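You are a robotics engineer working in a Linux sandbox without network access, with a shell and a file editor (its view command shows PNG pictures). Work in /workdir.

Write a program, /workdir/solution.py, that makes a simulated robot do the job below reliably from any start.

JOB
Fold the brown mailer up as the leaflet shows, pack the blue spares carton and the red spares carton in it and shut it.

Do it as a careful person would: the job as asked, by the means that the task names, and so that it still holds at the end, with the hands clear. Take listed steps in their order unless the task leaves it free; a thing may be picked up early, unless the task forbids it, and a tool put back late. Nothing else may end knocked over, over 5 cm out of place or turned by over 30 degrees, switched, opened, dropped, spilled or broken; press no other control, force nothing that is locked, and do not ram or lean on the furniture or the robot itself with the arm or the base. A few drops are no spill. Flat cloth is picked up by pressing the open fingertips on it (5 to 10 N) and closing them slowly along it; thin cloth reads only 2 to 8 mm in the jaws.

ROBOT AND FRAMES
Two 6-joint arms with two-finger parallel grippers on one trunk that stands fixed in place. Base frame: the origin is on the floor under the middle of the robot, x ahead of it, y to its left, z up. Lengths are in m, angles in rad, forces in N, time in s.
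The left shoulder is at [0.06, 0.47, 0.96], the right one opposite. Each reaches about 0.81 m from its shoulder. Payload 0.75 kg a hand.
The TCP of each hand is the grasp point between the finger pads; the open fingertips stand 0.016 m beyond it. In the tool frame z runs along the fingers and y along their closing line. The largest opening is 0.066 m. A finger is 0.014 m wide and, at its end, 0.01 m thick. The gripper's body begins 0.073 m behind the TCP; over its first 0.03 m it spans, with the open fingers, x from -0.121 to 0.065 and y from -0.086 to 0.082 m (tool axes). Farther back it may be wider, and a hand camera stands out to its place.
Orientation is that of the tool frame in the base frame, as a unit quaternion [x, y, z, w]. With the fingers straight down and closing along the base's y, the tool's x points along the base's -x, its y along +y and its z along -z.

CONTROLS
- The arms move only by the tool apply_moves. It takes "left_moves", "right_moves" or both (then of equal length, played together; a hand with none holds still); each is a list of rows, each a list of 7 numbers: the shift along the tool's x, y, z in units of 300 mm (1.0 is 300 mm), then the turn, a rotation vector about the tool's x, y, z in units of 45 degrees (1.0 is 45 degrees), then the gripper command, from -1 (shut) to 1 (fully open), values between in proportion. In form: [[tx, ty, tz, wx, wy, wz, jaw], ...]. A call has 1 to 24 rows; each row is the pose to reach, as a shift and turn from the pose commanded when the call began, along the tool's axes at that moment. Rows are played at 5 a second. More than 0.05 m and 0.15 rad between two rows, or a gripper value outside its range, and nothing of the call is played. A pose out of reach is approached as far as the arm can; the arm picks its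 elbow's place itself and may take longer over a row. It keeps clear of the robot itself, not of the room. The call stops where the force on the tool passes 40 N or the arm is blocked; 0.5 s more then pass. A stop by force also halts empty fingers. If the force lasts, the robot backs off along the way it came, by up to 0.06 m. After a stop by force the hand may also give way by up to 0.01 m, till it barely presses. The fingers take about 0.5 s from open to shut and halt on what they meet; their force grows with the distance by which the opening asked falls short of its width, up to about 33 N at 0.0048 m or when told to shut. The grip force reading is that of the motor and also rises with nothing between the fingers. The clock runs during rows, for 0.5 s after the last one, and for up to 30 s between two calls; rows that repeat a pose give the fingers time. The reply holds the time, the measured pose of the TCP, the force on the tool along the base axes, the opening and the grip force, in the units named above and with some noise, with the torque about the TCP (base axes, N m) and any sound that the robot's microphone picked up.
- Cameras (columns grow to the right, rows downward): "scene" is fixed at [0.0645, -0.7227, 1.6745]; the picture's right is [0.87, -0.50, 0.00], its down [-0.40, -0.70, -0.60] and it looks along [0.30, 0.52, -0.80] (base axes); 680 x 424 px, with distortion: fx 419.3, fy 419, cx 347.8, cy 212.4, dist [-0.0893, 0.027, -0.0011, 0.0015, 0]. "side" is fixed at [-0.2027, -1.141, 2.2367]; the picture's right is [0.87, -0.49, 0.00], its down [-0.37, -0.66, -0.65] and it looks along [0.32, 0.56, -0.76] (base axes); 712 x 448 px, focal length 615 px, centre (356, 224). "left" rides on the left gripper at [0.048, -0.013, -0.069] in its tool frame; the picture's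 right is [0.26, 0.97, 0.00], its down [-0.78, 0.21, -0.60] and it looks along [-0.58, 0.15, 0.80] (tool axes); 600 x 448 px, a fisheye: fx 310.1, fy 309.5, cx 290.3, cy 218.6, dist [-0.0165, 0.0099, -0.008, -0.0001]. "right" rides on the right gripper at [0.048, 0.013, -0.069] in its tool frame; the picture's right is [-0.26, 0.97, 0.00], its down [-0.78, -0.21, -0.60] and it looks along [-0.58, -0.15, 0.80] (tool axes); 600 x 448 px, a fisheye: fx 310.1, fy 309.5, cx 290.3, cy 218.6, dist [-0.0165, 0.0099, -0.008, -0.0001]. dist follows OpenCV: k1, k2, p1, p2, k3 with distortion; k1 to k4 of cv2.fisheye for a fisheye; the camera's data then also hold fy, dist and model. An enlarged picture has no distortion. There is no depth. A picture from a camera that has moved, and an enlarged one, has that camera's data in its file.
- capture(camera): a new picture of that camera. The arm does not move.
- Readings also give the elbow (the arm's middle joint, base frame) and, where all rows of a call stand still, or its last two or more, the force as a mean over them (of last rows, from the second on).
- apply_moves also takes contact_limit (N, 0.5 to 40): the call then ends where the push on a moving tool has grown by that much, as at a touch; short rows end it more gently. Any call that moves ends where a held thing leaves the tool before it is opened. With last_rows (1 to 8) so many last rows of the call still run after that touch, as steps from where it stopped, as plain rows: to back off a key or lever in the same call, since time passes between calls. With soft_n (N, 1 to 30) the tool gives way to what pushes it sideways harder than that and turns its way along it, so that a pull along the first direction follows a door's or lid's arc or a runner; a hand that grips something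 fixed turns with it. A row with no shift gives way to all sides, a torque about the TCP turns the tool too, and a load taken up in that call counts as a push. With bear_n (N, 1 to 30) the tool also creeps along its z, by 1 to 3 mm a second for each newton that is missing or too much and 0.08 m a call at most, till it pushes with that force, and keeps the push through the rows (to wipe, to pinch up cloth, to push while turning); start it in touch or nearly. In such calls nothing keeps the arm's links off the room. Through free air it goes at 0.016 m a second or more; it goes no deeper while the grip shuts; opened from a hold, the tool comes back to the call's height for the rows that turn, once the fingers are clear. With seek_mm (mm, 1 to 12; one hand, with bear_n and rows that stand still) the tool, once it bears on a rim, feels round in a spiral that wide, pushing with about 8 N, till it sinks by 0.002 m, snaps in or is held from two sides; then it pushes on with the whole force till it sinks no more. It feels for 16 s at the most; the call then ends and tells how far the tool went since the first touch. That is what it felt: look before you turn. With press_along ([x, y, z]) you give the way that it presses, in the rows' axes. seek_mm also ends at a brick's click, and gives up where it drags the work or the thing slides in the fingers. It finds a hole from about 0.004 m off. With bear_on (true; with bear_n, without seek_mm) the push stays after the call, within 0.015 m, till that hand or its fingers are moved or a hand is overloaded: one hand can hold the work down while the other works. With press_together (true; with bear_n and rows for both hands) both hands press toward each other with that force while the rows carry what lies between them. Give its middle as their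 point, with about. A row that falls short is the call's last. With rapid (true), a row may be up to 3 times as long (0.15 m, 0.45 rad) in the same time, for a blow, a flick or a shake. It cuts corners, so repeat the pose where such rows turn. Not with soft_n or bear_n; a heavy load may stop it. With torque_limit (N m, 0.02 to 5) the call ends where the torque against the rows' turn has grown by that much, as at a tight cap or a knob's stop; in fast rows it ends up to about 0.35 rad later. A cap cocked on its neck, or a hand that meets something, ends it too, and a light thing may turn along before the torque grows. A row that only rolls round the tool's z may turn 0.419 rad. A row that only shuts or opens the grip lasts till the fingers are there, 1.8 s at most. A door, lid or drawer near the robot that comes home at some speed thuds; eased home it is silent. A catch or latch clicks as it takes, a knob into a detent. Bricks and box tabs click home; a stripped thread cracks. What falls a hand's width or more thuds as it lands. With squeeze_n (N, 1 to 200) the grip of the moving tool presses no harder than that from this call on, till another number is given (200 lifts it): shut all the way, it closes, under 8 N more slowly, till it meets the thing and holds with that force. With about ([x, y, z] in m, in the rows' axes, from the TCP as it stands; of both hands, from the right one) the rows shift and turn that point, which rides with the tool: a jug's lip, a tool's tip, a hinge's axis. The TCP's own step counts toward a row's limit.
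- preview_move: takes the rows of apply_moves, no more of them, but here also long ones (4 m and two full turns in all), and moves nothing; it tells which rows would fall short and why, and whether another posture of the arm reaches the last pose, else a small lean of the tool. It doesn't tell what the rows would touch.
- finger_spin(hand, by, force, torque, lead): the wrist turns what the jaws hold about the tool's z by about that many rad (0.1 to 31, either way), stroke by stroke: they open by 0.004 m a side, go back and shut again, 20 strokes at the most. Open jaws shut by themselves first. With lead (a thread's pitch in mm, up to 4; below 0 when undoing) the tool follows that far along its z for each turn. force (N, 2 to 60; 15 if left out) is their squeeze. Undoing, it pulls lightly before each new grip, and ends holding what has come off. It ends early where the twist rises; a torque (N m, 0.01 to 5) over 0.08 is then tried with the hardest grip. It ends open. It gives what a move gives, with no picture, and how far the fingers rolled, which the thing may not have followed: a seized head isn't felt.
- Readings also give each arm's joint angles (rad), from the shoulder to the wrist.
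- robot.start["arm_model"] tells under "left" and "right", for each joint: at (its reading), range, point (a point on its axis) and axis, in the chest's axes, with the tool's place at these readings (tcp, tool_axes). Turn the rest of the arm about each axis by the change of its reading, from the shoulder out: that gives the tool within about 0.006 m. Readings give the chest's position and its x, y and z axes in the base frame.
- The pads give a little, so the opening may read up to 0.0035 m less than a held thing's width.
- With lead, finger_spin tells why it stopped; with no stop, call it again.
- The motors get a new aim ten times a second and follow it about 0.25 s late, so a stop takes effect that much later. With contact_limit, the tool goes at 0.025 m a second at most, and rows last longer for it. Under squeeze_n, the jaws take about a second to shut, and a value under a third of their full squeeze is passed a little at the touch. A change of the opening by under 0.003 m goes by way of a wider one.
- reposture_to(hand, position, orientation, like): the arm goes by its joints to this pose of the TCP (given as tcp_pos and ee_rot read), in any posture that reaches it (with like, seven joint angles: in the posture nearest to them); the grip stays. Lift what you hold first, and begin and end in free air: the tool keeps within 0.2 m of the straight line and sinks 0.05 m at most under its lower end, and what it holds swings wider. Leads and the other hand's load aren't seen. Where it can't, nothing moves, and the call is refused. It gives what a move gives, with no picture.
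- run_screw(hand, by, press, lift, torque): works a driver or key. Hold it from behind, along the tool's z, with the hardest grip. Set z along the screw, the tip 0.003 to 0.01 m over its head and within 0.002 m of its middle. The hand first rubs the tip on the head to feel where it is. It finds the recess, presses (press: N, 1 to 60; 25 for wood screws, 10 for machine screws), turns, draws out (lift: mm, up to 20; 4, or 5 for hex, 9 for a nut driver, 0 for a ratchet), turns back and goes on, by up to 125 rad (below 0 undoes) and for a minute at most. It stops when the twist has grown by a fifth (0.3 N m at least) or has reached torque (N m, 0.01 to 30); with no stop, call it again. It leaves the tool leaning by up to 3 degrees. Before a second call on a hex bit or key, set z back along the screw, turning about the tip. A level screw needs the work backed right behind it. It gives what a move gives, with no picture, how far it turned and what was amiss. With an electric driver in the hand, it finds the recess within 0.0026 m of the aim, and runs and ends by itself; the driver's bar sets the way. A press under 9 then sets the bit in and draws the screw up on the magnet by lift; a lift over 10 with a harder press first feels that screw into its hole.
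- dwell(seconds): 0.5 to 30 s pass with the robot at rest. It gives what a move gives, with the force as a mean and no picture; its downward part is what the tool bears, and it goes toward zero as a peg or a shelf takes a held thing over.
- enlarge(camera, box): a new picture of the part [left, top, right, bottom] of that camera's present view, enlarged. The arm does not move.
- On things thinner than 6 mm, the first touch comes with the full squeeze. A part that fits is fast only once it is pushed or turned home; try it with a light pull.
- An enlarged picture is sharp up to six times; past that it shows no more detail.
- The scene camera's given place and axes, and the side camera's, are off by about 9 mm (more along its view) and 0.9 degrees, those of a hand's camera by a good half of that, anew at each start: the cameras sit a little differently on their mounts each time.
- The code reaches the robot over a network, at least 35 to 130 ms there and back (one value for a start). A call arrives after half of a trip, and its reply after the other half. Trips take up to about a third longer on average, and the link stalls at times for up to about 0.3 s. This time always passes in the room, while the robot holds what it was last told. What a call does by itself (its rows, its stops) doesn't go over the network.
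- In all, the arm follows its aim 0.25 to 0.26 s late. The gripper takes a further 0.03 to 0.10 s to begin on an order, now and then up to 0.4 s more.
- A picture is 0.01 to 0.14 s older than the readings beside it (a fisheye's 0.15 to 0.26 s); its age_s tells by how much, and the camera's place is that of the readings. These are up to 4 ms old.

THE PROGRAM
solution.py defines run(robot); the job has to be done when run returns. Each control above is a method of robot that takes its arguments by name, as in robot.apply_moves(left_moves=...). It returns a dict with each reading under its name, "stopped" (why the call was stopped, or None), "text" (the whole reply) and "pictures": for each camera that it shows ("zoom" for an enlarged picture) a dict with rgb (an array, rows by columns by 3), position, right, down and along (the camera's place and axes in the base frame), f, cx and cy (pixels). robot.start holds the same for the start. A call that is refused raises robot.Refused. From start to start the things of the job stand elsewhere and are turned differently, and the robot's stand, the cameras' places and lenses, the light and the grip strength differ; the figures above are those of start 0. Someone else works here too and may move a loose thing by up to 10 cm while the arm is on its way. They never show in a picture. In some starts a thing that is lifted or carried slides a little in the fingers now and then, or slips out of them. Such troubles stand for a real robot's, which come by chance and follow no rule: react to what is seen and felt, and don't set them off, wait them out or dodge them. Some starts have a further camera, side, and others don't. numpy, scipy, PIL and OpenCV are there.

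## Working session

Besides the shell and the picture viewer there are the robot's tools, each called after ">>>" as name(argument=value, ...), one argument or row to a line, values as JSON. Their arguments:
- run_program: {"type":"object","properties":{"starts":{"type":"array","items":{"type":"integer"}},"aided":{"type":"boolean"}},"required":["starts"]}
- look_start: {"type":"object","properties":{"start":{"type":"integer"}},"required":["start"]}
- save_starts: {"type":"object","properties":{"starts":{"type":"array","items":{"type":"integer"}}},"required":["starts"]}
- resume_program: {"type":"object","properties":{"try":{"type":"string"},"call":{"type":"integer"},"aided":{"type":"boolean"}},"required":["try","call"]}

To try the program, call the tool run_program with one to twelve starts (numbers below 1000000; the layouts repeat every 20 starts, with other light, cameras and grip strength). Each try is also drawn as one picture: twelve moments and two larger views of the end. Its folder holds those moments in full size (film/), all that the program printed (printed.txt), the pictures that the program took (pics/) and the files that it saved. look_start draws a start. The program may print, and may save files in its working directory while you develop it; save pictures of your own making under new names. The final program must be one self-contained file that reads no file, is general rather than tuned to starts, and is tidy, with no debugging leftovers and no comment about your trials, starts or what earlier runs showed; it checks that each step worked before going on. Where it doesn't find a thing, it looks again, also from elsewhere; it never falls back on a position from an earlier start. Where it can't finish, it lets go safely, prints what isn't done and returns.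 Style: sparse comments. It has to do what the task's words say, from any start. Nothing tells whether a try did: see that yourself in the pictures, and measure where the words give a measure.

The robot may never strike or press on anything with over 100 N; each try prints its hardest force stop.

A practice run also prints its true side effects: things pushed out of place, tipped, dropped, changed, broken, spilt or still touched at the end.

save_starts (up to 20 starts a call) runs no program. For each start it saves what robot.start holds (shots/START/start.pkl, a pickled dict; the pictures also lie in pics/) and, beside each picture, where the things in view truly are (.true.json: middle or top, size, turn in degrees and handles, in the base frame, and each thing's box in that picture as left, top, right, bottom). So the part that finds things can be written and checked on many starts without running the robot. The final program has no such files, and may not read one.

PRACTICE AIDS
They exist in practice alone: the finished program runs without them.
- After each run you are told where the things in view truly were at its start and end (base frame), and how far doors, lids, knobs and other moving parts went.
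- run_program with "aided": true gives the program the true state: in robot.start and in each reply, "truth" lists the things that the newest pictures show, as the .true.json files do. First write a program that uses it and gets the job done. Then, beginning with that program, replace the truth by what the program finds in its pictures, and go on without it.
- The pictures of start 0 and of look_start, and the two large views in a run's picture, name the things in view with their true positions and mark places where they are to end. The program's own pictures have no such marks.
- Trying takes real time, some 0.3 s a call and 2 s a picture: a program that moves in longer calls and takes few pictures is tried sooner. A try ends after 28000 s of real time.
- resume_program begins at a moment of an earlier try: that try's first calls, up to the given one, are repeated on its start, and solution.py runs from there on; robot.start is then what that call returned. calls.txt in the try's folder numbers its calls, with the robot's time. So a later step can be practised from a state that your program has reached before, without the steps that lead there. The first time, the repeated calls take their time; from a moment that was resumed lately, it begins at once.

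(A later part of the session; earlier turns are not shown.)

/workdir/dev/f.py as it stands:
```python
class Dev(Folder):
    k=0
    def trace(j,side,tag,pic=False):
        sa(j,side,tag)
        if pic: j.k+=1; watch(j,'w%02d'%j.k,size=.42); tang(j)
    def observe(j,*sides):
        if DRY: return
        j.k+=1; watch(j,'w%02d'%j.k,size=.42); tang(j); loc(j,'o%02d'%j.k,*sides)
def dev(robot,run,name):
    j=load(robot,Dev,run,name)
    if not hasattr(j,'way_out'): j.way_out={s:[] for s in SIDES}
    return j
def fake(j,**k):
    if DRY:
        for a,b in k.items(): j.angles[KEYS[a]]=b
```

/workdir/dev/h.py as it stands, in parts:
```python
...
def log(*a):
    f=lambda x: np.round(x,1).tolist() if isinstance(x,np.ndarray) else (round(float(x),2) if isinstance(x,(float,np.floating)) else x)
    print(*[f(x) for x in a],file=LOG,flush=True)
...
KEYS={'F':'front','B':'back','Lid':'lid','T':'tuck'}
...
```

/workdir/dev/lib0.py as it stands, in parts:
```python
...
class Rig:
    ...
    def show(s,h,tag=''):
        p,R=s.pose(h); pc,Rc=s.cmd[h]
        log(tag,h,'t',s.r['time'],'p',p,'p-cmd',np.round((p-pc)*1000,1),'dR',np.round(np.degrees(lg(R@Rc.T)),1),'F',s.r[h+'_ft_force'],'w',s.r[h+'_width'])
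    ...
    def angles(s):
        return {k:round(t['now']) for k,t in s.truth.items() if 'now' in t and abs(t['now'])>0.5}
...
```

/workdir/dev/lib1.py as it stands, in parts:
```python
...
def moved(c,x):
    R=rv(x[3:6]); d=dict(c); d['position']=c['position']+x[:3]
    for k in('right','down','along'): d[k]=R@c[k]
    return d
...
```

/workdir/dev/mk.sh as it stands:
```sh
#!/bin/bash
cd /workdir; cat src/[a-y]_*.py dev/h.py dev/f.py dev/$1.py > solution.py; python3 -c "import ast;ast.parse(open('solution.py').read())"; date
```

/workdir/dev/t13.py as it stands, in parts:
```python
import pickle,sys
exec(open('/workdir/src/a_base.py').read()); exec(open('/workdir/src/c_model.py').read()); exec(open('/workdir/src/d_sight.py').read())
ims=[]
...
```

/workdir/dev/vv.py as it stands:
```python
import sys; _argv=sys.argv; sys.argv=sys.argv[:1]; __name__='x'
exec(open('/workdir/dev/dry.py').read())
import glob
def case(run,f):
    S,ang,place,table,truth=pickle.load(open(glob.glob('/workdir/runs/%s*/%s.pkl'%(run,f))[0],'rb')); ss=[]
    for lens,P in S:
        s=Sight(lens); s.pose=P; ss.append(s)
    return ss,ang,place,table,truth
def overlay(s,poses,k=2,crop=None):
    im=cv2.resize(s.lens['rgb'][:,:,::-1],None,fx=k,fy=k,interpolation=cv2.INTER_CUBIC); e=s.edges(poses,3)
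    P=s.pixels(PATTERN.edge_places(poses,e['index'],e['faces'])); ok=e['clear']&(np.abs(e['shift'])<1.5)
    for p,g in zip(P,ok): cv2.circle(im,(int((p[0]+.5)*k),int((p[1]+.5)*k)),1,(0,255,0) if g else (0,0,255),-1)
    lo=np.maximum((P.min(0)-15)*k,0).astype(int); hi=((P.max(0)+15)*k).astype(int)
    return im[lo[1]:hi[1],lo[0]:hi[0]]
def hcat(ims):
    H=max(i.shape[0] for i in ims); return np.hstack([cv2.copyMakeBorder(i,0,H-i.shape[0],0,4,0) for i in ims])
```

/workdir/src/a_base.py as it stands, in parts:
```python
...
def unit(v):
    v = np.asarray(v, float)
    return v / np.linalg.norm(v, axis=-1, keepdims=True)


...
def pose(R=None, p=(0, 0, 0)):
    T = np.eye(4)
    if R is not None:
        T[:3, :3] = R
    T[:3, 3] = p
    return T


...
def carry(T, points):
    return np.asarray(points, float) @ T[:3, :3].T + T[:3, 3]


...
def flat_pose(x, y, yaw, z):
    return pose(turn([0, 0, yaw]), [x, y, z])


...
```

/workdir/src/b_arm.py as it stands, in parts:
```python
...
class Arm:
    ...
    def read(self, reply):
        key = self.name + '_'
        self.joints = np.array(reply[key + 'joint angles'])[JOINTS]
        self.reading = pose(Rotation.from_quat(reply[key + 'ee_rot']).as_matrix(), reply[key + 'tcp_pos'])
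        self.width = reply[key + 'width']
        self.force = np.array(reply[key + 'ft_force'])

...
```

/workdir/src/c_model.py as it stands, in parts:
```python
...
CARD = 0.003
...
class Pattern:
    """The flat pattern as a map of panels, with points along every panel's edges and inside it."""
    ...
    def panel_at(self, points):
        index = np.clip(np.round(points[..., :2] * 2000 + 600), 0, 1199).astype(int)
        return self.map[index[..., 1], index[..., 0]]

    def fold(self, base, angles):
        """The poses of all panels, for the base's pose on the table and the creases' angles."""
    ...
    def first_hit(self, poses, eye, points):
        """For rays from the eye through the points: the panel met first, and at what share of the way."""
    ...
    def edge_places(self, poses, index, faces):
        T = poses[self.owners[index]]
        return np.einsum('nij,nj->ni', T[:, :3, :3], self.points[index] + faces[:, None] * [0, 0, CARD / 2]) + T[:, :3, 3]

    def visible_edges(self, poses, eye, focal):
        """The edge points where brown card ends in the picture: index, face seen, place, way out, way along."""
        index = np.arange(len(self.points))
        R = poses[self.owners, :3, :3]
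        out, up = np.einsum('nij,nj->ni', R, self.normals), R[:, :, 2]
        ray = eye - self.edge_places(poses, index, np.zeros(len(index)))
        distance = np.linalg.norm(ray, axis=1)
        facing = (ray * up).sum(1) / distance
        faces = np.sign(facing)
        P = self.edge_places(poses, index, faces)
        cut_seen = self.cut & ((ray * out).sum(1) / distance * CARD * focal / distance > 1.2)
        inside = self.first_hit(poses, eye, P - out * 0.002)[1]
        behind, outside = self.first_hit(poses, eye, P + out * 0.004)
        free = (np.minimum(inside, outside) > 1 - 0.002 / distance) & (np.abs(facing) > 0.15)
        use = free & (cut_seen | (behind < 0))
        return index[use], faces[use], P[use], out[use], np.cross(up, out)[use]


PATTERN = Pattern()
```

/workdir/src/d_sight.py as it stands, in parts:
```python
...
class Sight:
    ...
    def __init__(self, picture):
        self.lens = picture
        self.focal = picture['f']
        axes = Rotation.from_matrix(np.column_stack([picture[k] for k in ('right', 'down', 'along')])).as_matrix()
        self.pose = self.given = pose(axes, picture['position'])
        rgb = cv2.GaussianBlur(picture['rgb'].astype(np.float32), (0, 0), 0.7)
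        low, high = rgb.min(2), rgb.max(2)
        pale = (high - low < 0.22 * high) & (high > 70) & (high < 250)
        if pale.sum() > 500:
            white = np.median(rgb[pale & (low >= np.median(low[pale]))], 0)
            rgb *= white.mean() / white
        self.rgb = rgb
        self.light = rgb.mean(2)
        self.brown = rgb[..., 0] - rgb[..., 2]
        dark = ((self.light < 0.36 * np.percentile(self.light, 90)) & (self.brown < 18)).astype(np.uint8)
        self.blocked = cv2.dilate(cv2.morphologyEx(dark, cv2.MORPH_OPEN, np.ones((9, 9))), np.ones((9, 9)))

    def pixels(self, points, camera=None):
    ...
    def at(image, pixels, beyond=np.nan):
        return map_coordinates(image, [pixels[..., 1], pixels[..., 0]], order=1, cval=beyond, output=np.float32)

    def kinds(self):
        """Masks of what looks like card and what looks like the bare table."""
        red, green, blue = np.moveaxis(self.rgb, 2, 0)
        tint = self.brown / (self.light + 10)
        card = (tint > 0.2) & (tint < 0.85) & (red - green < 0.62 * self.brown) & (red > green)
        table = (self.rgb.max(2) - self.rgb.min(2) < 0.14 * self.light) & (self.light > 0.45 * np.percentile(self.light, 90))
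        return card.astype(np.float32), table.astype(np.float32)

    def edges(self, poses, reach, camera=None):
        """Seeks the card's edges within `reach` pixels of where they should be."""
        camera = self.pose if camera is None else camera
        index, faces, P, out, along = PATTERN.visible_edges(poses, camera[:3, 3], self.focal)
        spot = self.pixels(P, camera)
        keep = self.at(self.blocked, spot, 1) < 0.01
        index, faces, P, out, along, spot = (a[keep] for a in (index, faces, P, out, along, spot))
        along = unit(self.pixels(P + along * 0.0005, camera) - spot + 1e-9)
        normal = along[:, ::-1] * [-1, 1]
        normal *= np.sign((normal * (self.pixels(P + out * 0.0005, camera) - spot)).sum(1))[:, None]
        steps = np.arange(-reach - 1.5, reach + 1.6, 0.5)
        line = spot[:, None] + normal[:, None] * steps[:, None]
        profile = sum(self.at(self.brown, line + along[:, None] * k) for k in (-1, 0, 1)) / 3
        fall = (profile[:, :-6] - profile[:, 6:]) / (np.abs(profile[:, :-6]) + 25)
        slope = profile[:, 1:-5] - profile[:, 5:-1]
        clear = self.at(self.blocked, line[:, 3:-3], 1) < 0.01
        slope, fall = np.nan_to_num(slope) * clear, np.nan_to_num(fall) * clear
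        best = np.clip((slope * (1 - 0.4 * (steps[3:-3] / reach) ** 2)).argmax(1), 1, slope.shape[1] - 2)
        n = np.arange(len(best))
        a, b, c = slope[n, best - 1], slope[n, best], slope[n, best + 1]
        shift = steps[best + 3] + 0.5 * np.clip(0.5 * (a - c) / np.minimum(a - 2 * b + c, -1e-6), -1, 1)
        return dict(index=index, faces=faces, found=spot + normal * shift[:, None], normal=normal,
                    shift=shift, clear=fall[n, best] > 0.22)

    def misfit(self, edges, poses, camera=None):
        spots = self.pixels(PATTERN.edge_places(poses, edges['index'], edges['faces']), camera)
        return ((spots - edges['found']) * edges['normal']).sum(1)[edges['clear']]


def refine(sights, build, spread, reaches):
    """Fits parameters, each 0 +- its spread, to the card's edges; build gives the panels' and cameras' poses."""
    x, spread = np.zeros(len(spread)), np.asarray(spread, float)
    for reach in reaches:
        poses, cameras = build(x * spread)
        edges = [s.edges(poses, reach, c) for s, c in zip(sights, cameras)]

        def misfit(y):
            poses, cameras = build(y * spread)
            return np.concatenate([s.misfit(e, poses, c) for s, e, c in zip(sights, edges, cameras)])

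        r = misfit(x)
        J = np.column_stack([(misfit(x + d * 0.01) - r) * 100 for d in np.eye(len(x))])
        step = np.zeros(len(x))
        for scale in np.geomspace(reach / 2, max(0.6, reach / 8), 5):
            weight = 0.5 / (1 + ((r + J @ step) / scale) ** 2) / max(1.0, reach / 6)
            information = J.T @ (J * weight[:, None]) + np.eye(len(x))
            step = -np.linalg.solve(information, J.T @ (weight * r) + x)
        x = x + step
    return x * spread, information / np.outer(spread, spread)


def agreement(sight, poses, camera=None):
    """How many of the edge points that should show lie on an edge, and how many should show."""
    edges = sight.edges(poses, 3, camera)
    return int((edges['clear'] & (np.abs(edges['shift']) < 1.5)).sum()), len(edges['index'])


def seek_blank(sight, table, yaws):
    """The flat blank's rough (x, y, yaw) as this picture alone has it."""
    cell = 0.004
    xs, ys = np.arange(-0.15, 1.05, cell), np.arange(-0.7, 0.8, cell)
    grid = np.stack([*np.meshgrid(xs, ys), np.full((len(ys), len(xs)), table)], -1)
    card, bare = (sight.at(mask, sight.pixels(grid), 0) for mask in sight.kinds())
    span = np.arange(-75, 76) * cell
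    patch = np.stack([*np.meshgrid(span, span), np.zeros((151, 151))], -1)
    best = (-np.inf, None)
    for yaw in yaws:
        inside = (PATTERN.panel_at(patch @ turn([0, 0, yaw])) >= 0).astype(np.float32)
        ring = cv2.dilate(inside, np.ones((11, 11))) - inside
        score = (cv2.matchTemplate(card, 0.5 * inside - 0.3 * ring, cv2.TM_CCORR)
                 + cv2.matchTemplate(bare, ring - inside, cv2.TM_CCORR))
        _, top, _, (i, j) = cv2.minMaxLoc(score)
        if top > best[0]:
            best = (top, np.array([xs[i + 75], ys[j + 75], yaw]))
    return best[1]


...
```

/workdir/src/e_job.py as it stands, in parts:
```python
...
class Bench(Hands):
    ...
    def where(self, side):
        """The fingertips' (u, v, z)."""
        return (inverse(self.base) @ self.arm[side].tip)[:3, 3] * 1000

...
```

View /workdir/v/m.png

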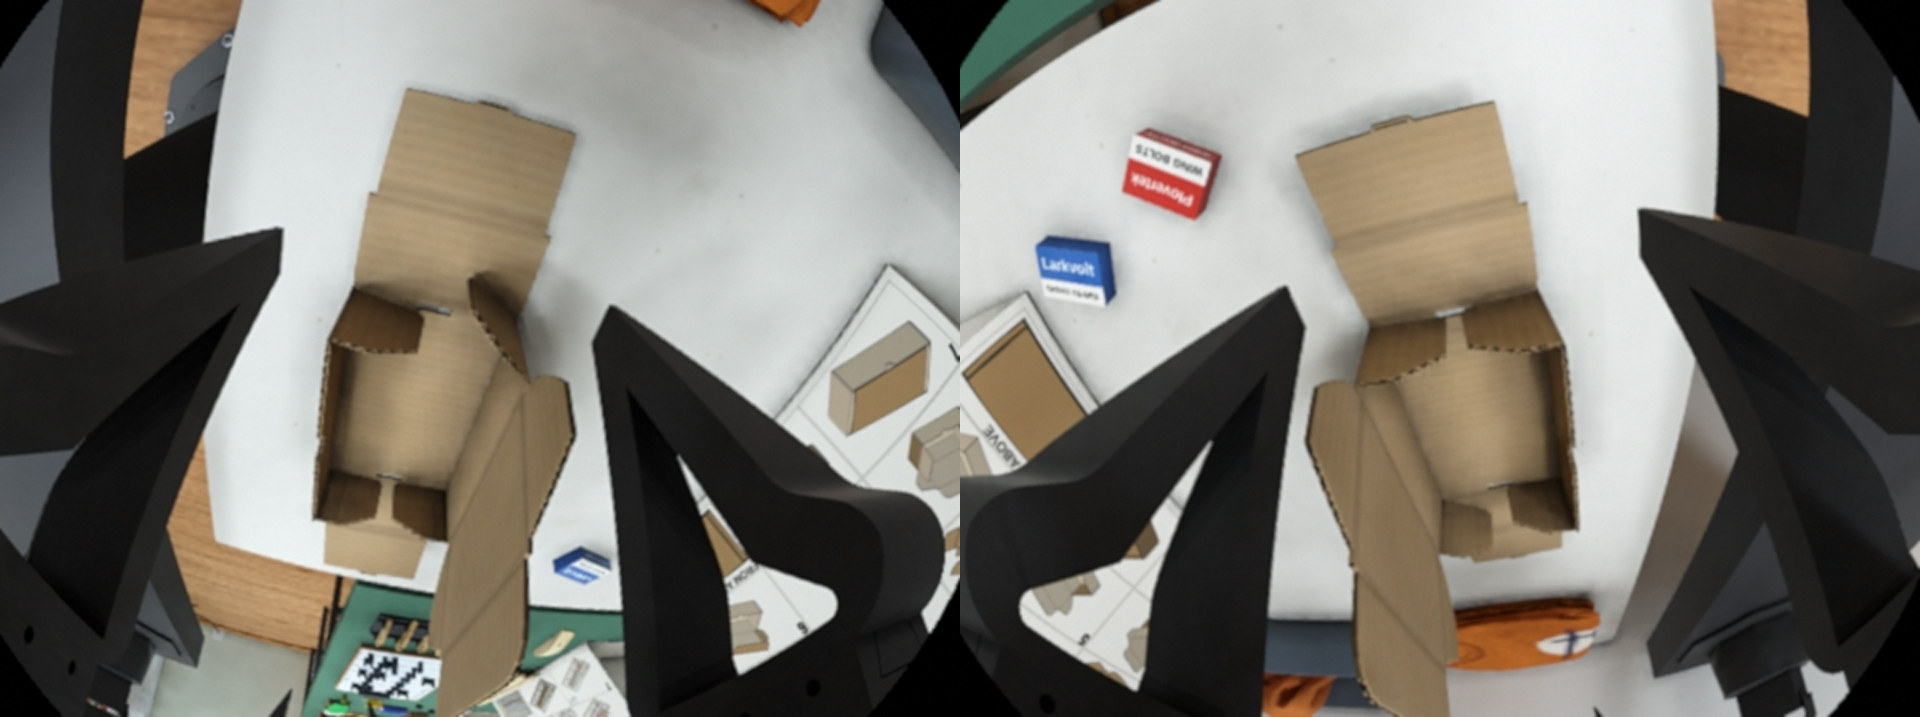

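```bash
cd /workdir && cp -r src src_ctx6 && python3 - <<'E'
import re
s=open('src/c_model.py').read()
a=s.index('    def visible_edges'); b=s.index('PATTERN = Pattern()')
s=s[:a]+'''    def family(self, name):
        """The numbers of a panel and of all that hang on it."""
        names = [name]
        for panel in self.panels:
            if panel[1] in names:
                names.append(panel[0])
        return [self.names.index(name) for name in names]

    def visible_edges(self, poses, eye, focal, panels=None):
        """The edge points that show: index, face, whether card lies behind, place, way out, way along."""
        index = np.flatnonzero(np.isin(self.owners, range(len(poses)) if panels is None else panels))
        R = poses[self.owners[index], :3, :3]
        out, up = np.einsum('nij,nj->ni', R, self.normals[index]), R[:, :, 2]
        ray = eye - self.edge_places(poses, index, np.zeros(len(index)))
        distance = np.linalg.norm(ray, axis=1)
        facing, cut = (ray * up).sum(1) / distance, self.cut[index]
        band = cut * (ray * out).sum(1) / distance * CARD * focal / distance
        lying = np.abs(up[:, 2]) > 0.8
        faces = np.sign(facing) * np.where((band > 0) & ~lying, -1, 1)
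        P = self.edge_places(poses, index, faces)
        inside = self.first_hit(poses, eye, P - out * 0.002)[1]
        behind, outside = self.first_hit(poses, eye, P + out * 0.004)
        free = (np.minimum(inside, outside) > 1 - 0.006 / distance) & (np.abs(facing) > 0.15 * lying)
        on_card = (behind >= 0) & ~(lying & (band > 1.2))
        use = free & ((behind < 0) | np.where(on_card, cut & (outside > 1 + 0.008 / distance), True))
        return index[use], faces[use], on_card[use], P[use], unit(out + up * faces[:, None] * ~lying[:, None])[use], np.cross(up, out)[use]


'''+s[b:]
open('src/c_model.py','w').write(s)
s=open('src/d_sight.py').read()
a=s.index('    def edges(self'); b=s.index('    def misfit(self')
s=s[:a]+'''    def edges(self, poses, reach, camera=None, panels=None):
        """Seeks the card's edges within `reach` pixels of where they should be."""
        camera = self.pose if camera is None else camera
        seen = PATTERN.visible_edges(poses, camera[:3, 3], self.focal, panels)
        keep = self.at(self.blocked, self.pixels(seen[3], camera), 1) < 0.01
        index, faces, on_card, P, out, along = (a[keep] for a in seen)
        spot = self.pixels(P, camera)
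        along = unit(self.pixels(P + along * 0.0005, camera) - spot + 1e-9)
        normal = along[:, ::-1] * [-1, 1]
        normal *= np.sign((normal * (self.pixels(P + out * 0.0005, camera) - spot)).sum(1))[:, None]
        steps = np.arange(-reach - 1.5, reach + 1.6, 0.5)
        line = spot[:, None] + normal[:, None] * steps[:, None]
        profile = np.zeros(line.shape[:2])
        for image, chosen, wide in ((self.brown, ~on_card, 1), (self.shade, on_card, 2)):
            profile[chosen] = np.mean([self.at(image, line[chosen] + along[chosen, None] * k) for k in (-wide, 0, wide)], 0)
        on_card = on_card[:, None]
        fall = (profile[:, :-6] - profile[:, 6:]) / np.where(on_card, 1.3, np.abs(profile[:, :-6]) + 25)
        slope = profile[:, 1:-5] - profile[:, 5:-1]
        clear = self.at(self.blocked, line[:, 3:-3], 1) < 0.01
        slope, fall = np.nan_to_num(slope) * clear, np.nan_to_num(fall) * clear
        best = np.clip((slope * (1 - 0.4 * (steps[3:-3] / reach) ** 2)).argmax(1), 1, slope.shape[1] - 2)
        n = np.arange(len(best))
        a, b, c = slope[n, best - 1], slope[n, best], slope[n, best + 1]
        shift = steps[best + 3] + 0.5 * np.clip(0.5 * (a - c) / np.minimum(a - 2 * b + c, -1e-6), -1, 1)
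        return dict(index=index, faces=faces, found=spot + normal * shift[:, None], normal=normal, shift=shift,
                    clear=fall[n, best] > np.where(on_card[:, 0], 0.12, 0.22), bare=self.at(self.bare, spot - 6 * normal, 0))

'''+s[b:]
s=s.replace('''        dark = ((self.light''','''        self.shade = -np.log(self.light + 10)
        self.card, self.bare = self.kinds()
        dark = ((self.light''')
s=s.replace("for mask in sight.kinds())","for mask in (sight.card, sight.bare))")
open('src/d_sight.py','w').write(s)
E
sed -i 's/cat src\/\[a-y\]/cat src\/[a-y]/' dev/mk.sh; dev/mk.sh x5
cat > dev/t21.py <<'E'
exec(open('/workdir/dev/vv.py').read())
ims=[]
for run,f,fix in (('052','o47',{'front':87,'back':87.3,'lid':5.5,'tuck':1}),):
    ss,ang,place,table,truth=case(run,f); ang.update(fix); print(ang)
    names=[n for n in ang if abs(ang[n])>3]
    def build(x): return PATTERN.fold(flat_pose(*(place+x[:3]),table),{**ang,**{n:ang[n]+a for n,a in zip(names,x[3:])}}),[None]*2
    x,info=refine(ss,build,[.01,.01,.08]+[4]*len(names),(12,8,5,3,3))
    print(dict(zip(names,x[3:].round(1))),x[:3]); P=build(x)[0]; print([agreement(s,P) for s in ss])
    ims+=[overlay(s,P,3) for s in ss]
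cv2.imwrite('/workdir/v/m.png',hcat(ims))
E
python3 dev/t21.py
```

```text
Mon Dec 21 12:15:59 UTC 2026
{('inner', -1): 1.1, ('inner', 1): 0.4, ('top', -1): 5.1, ('top', 1): -0.4, ('outer', -1): 13.5, ('outer', 1): 0.1, ('front ear', -1): 89.8, ('back ear', 1): 54.6, ('back ear', -1): 93.0, ('front ear', 1): 98.6, ('wing', 1): 0.0, 'front': 87, 'back': 87.3, 'lid': 5.5, 'tuck': 1, ('wing', -1): 0.9}
{('top', -1): np.float64(-0.9), ('outer', -1): np.float64(0.3), ('front ear', -1): np.float64(0.5), ('back ear', 1): np.float64(-1.7), ('back ear', -1): np.float64(0.7), ('front ear', 1): np.float64(0.5), 'front': np.float64(0.4), 'back': np.float64(0.0), 'lid': np.float64(0.9)} [-6.62734897e-05 -3.18536601e-04  1.08327052e-03]
[(351, 435), (317, 420)]
```

View /workdir/v/m.png

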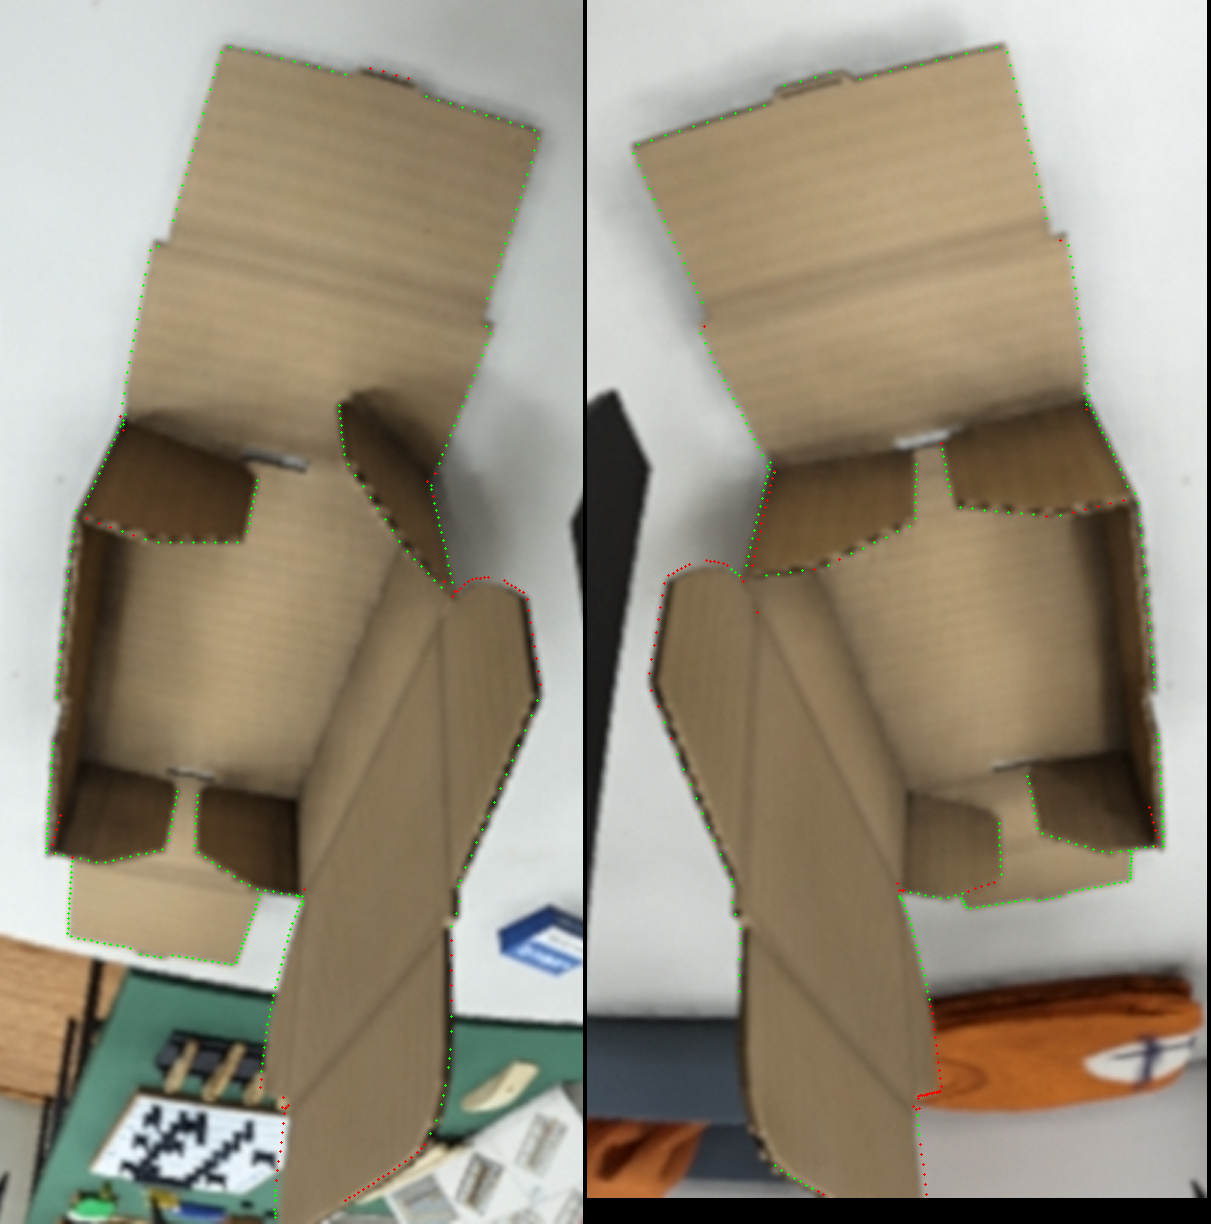

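```bash
cd /workdir && python3 - <<'E'
s=open('src/d_sight.py').read()
s=s.replace("def refine(sights, build, spread, reaches):","def refine(sights, build, spread, reaches, panels=None):")
s=s.replace("edges = [s.edges(poses, reach, c) for s, c in zip(sights, cameras)]","edges = [s.edges(poses, reach, c, panels) for s, c in zip(sights, cameras)]")
a=s.index('def agreement'); b=s.index('def seek_blank')
s=s[:a]+'''def agreement(sight, poses, camera=None, panels=None):
    """How many of the edge points that should show lie on an edge, and how many should show."""
    edges = sight.edges(poses, 3, camera, panels)
    return int((edges['clear'] & (np.abs(edges['shift']) < 1.8)).sum()), len(edges['index'])


def evidence(sights, poses, panels=None):
    """Grows with the edges found where these poses put them, and falls with those that are missing."""
    found = [sight.edges(poses, 3, None, panels) for sight in sights]
    return sum((e['clear'] * (1 - (e['shift'] / 4.5) ** 2) - 0.4 - e['bare']).sum() for e in found)


'''+s[b:]
s+='''class Shape:
    """The mailer's place on the table and its creases' angles."""

    def __init__(self, place, table, angles):
        self.place, self.table, self.angles = np.array(place, float), table, dict(angles)

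    def poses(self, shift=(0, 0, 0), angles=()):
        return PATTERN.fold(flat_pose(*(self.place + shift), self.table), {**self.angles, **dict(angles)})

    def settle(self, sights, spreads, reaches, panels=None):
        """Fits the place, and the creases named in spreads."""
        def bent(x):
            return {name: self.angles[name] + more for name, more in zip(spreads, x[3:])}

        x, _ = refine(sights, lambda x: (self.poses(x[:3], bent(x)), [None] * len(sights)),
                      [0.01, 0.01, 0.08, *spreads.values()], reaches, panels)
        self.place, self.angles = self.place + x[:3], {**self.angles, **bent(x)}

    def scan(self, sights, name, low, high):
        """Tries a crease at all angles in a range."""
        family = PATTERN.family(name)
        reach = np.ptp(PATTERN.points[np.isin(PATTERN.owners, family)] @ [*PATTERN.panels[family[0]][2], 0])
        tried = np.arange(low, high, max(0.17 / reach, 1.3))
        scores = [evidence(sights, self.poses(angles={name: angle}), family) for angle in tried]
        self.angles[name] = float(tried[np.argmax(scores - 2 * ((tried - tried.mean()) / (high - low)) ** 2)])

    def rough_places(self, sights):
        """The places nearby where the mailer, folded as it is, would cover the most card."""
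        flat = np.mgrid[-0.11:0.262:0.016, -0.216:0.22:0.016, 0:1].reshape(3, -1).T
        owners = PATTERN.panel_at(flat)
        T = PATTERN.fold(np.eye(4), self.angles)[owners[owners >= 0]]
        skin = np.einsum('nij,nj->ni', T[:, :3, :3], flat[owners >= 0]) + T[:, :3, 3]
        shifts = np.mgrid[-0.12:0.121:0.008, -0.12:0.121:0.008, 0:1].reshape(3, -1).T
        found = []
        for yaw in self.place[2] + np.radians(np.arange(-36, 37, 4)):
            points = carry(flat_pose(*self.place[:2], yaw, self.table), skin) + shifts[:, None]
            score = sum(s.at(s.card - 2 * s.bare, s.pixels(points), 0).sum(1) for s in sights)
            found.append((score.max(), *(self.place[:2] + shifts[score.argmax(), :2]), yaw))
        return [np.array(place[1:]) for place in sorted(found, reverse=True)[:3]]

    def fit(self, sights, unsure):
        """Fits all that is bent; unsure gives ranges for creases that may have gone far. Gives the share of edges found."""
        loose = {k for name in unsure for k in PATTERN.family(name)}
        firm = sorted(set(range(len(PATTERN.names))) - loose)
        self.settle(sights, {}, (20, 12, 6), firm)
        for name, span in unsure.items():
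            self.scan(sights, name, *span)
        self.settle(sights, {name: 5 for name in self.angles}, (12, 8, 5, 3))
        good, count = np.sum([agreement(sight, self.poses()) for sight in sights], 0)
        return good / max(count, 120)

    def follow(self, sights, unsure):
        """The shape that fits these pictures, and how well; sought farther off if the mailer has been moved."""
        shapes = [Shape(self.place, self.table, self.angles)]
        shares = [shapes[0].fit(sights, unsure)]
        if shares[0] < 0.6:
            shapes += [Shape(place, self.table, self.angles) for place in self.rough_places(sights)]
            shares += [shape.fit(sights, unsure) for shape in shapes[1:]]
        return shapes[np.argmax(shares)], max(shares)


'''
open('src/d_sight.py','w').write(s)
E
dev/mk.sh x5
cat > dev/t22.py <<'E'
exec(open('/workdir/dev/vv.py').read())
import time
rng=np.random.default_rng(int(_argv[2]) if len(_argv)>2 else 0); INV={v:k for k,v in KEYS.items()}
for run in _argv[1].split(','):
  for f in sorted(glob.glob('/workdir/runs/%s*/o*.pkl'%run)):
    f=os.path.basename(f)[:-4]; ss,ang,place,table,truth=case(run,f)
    true={KEYS[k]:t['now'] for k,t in truth.items() if k in KEYS}
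    a0={k:v+rng.normal()*2 for k,v in ang.items() if abs(v)>3 or k in('lid','tuck')}
    cand=[k for k in a0 if k in true and abs(true[k])>8 and (isinstance(k,str) and k in('front','back') or k[0].endswith(('ear','outer')) and (len(ss)==2 or (k[1]==1)==(ss[0].pose[1,3]>place[1])))]
    unsure={}
    if cand:
        k=cand[rng.integers(len(cand))]; a0[k]+=rng.uniform(-25,25); unsure={k:(a0[k]-40,a0[k]+40)}
    big=rng.random()<.3
    t=time.time(); sh,share=Shape(place+rng.normal(size=3)*([.05,.05,.15] if big else [.005,.005,.04]),table,a0).follow(ss,unsure)
    err={INV[k]:round(sh.angles.get(k,0)-v) for k,v in true.items() if abs(sh.angles.get(k,0)-v)>2.5}
    print(run,f,len(ss),'BIG' if big else '   ',[INV[k] for k in unsure],'share %.2f'%share,((sh.place-place)*[1000,1000,57.3]).round(1),err,'%.1fs'%(time.time()-t))
E
python3 dev/t22.py 052,050
```

```text
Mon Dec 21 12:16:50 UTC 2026
052 o15 2     ['rBE'] share 0.85 [ 0.1 -0.6 -0.5] {} 0.6s
052 o18 1     ['F'] share 0.81 [ 4.  -3.9 -0.6] {} 0.3s
052 o21 1     ['lFE'] share 0.89 [0.3 0.1 0. ] {} 0.3s
052 o24 1     ['rFE'] share 0.82 [4.4 2.5 1.2] {} 0.3s
052 o27 1 BIG ['B'] share 0.79 [ 0.3  0.5 -0.1] {'lFE': 3} 5.3s
052 o29 1     ['rFE'] share 0.76 [-0.  -0.3 -0.1] {} 0.3s
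052 o31 1     ['B'] share 0.77 [ 1.4  0.2 -0.5] {} 0.7s
052 o32 2     ['lFE'] share 0.82 [ 0.4 -0.8 -0.1] {} 0.6s
052 o33 1     ['rBE'] share 0.80 [ 0.1  1.  -0.2] {'lBE': 3} 0.4s
052 o35 1     ['B'] share 0.59 [ 1.1  1.5 -0.4] {'rFE': -3} 5.3s
052 o38 1     ['lFE'] share 0.88 [-1.7 -1.8 -0.2] {'rTp': -4, 'T': -4} 0.3s
052 o47 2     ['rFE'] share 0.82 [-0.1 -0.4  0.1] {} 0.7s
050 o13 2 BIG ['rBE'] share 0.84 [-1.9 -0.8  0.8] {} 0.6s
050 o14 2     ['lFE'] share 0.84 [8.3 8.  3.9] {} 0.5s
050 o18 1     ['lFE'] share 0.83 [ 0.7 -3.8  0.6] {} 0.4s
050 o22 1 BIG ['lFE'] share 0.91 [  4.1 -12.9   1.4] {} 3.7s
050 o26 1 BIG ['rFE'] share 0.79 [-1.5  6.2 -0.3] {} 3.7s
050 o30 1     ['rFE'] share 0.85 [7.1 5.6 2. ] {'lBE': -4} 0.3s
050 o32 1 BIG ['B'] share 0.76 [-1.  -0.9 -0.1] {} 4.1s
050 o34 1     ['rFE'] share 0.78 [1.2 0.6 0.3] {} 0.2s
050 o35 2     ['rBE'] share 0.81 [-0.9 -1.8  0.3] {} 0.3s
```

```bash
cd /workdir && sed -i "s/((sh.place-place)\*\[1000,1000,57.3\]).round(1)/(np.r_[(sh.place[:2]-truth['brownmailer']['centre'][:2])*1000,np.degrees(wrap(sh.place[2]-np.radians(truth['brownmailer']['yaw']+90)))].round(1) if 'brownmailer' in truth else '')/" dev/t22.py && python3 dev/t22.py 048,049,051 1
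```

```text
048 o05 2     [] share 0.98 [ 3.5 -2.5 -0.2] {} 0.3s
048 o06 1     ['B'] share 0.99 [ 3.3 -2.  -0.1] {} 0.5s
048 o08 1 BIG ['B'] share 0.97 [ 3.4 -1.8 -0.8] {} 4.8s
048 o10 1     ['rFE'] share 0.94 [ 3.4 -1.9 -0.4] {} 0.2s
048 o11 1     ['B'] share 0.95 [ 4.  -2.2 -0.4] {} 0.6s
048 o13 2     ['rFE'] share 0.90 [ 3.6 -1.9 -0.5] {} 0.4s
048 o14 2     ['rFE'] share 0.87 [ 3.9 -2.7 -0.4] {} 0.4s
049 o21 1     ['lFE'] share 0.78 [ 4.1 -2.9 -0.6] {} 0.3s
049 o28 1 BIG ['F'] share 0.78 [ 3.7 -2.9 -0.6] {} 3.0s
049 o35 1     ['rFE'] share 0.93 [ 4.2 -1.4 -0.8] {} 0.3s
049 o42 1     ['F'] share 0.90 [ 3.9 -1.7 -0.8] {} 0.4s
049 o43 2     ['rBE'] share 0.91 [ 3.9 -2.  -0.9] {'lBE': 3} 0.5s
051 o38 1     ['F'] share 0.86 [ 3.2 -2.7 -0.3] {} 0.3s
051 o41 1     ['F'] share 0.89 [ 3.5 -2.5 -0.8] {} 0.3s
051 o45 1     ['rFE'] share 0.89 [ 4.2 -1.6 -0.6] {'lFE': -3} 0.3s
051 o47 1     ['rFE'] share 0.79 [ 3.5 -2.  -0.7] {'lFE': -4, 'T': -3} 0.3s
051 o49 1     ['B'] share 0.89 [ 4.5 -1.2 -0.5] {'lFE': -3} 0.7s
051 o50 2     ['lBE'] share 0.85 [ 3.8 -2.5 -0.3] {} 0.5s
051 o51 1     ['B'] share 0.89 [ 5.1 -1.9 -1.2] {'lFE': -3, 'T': -3} 0.6s
051 o53 1     ['B'] share 0.89 [ 5.  -1.6 -1.2] {'lFE': -3} 0.7s
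```

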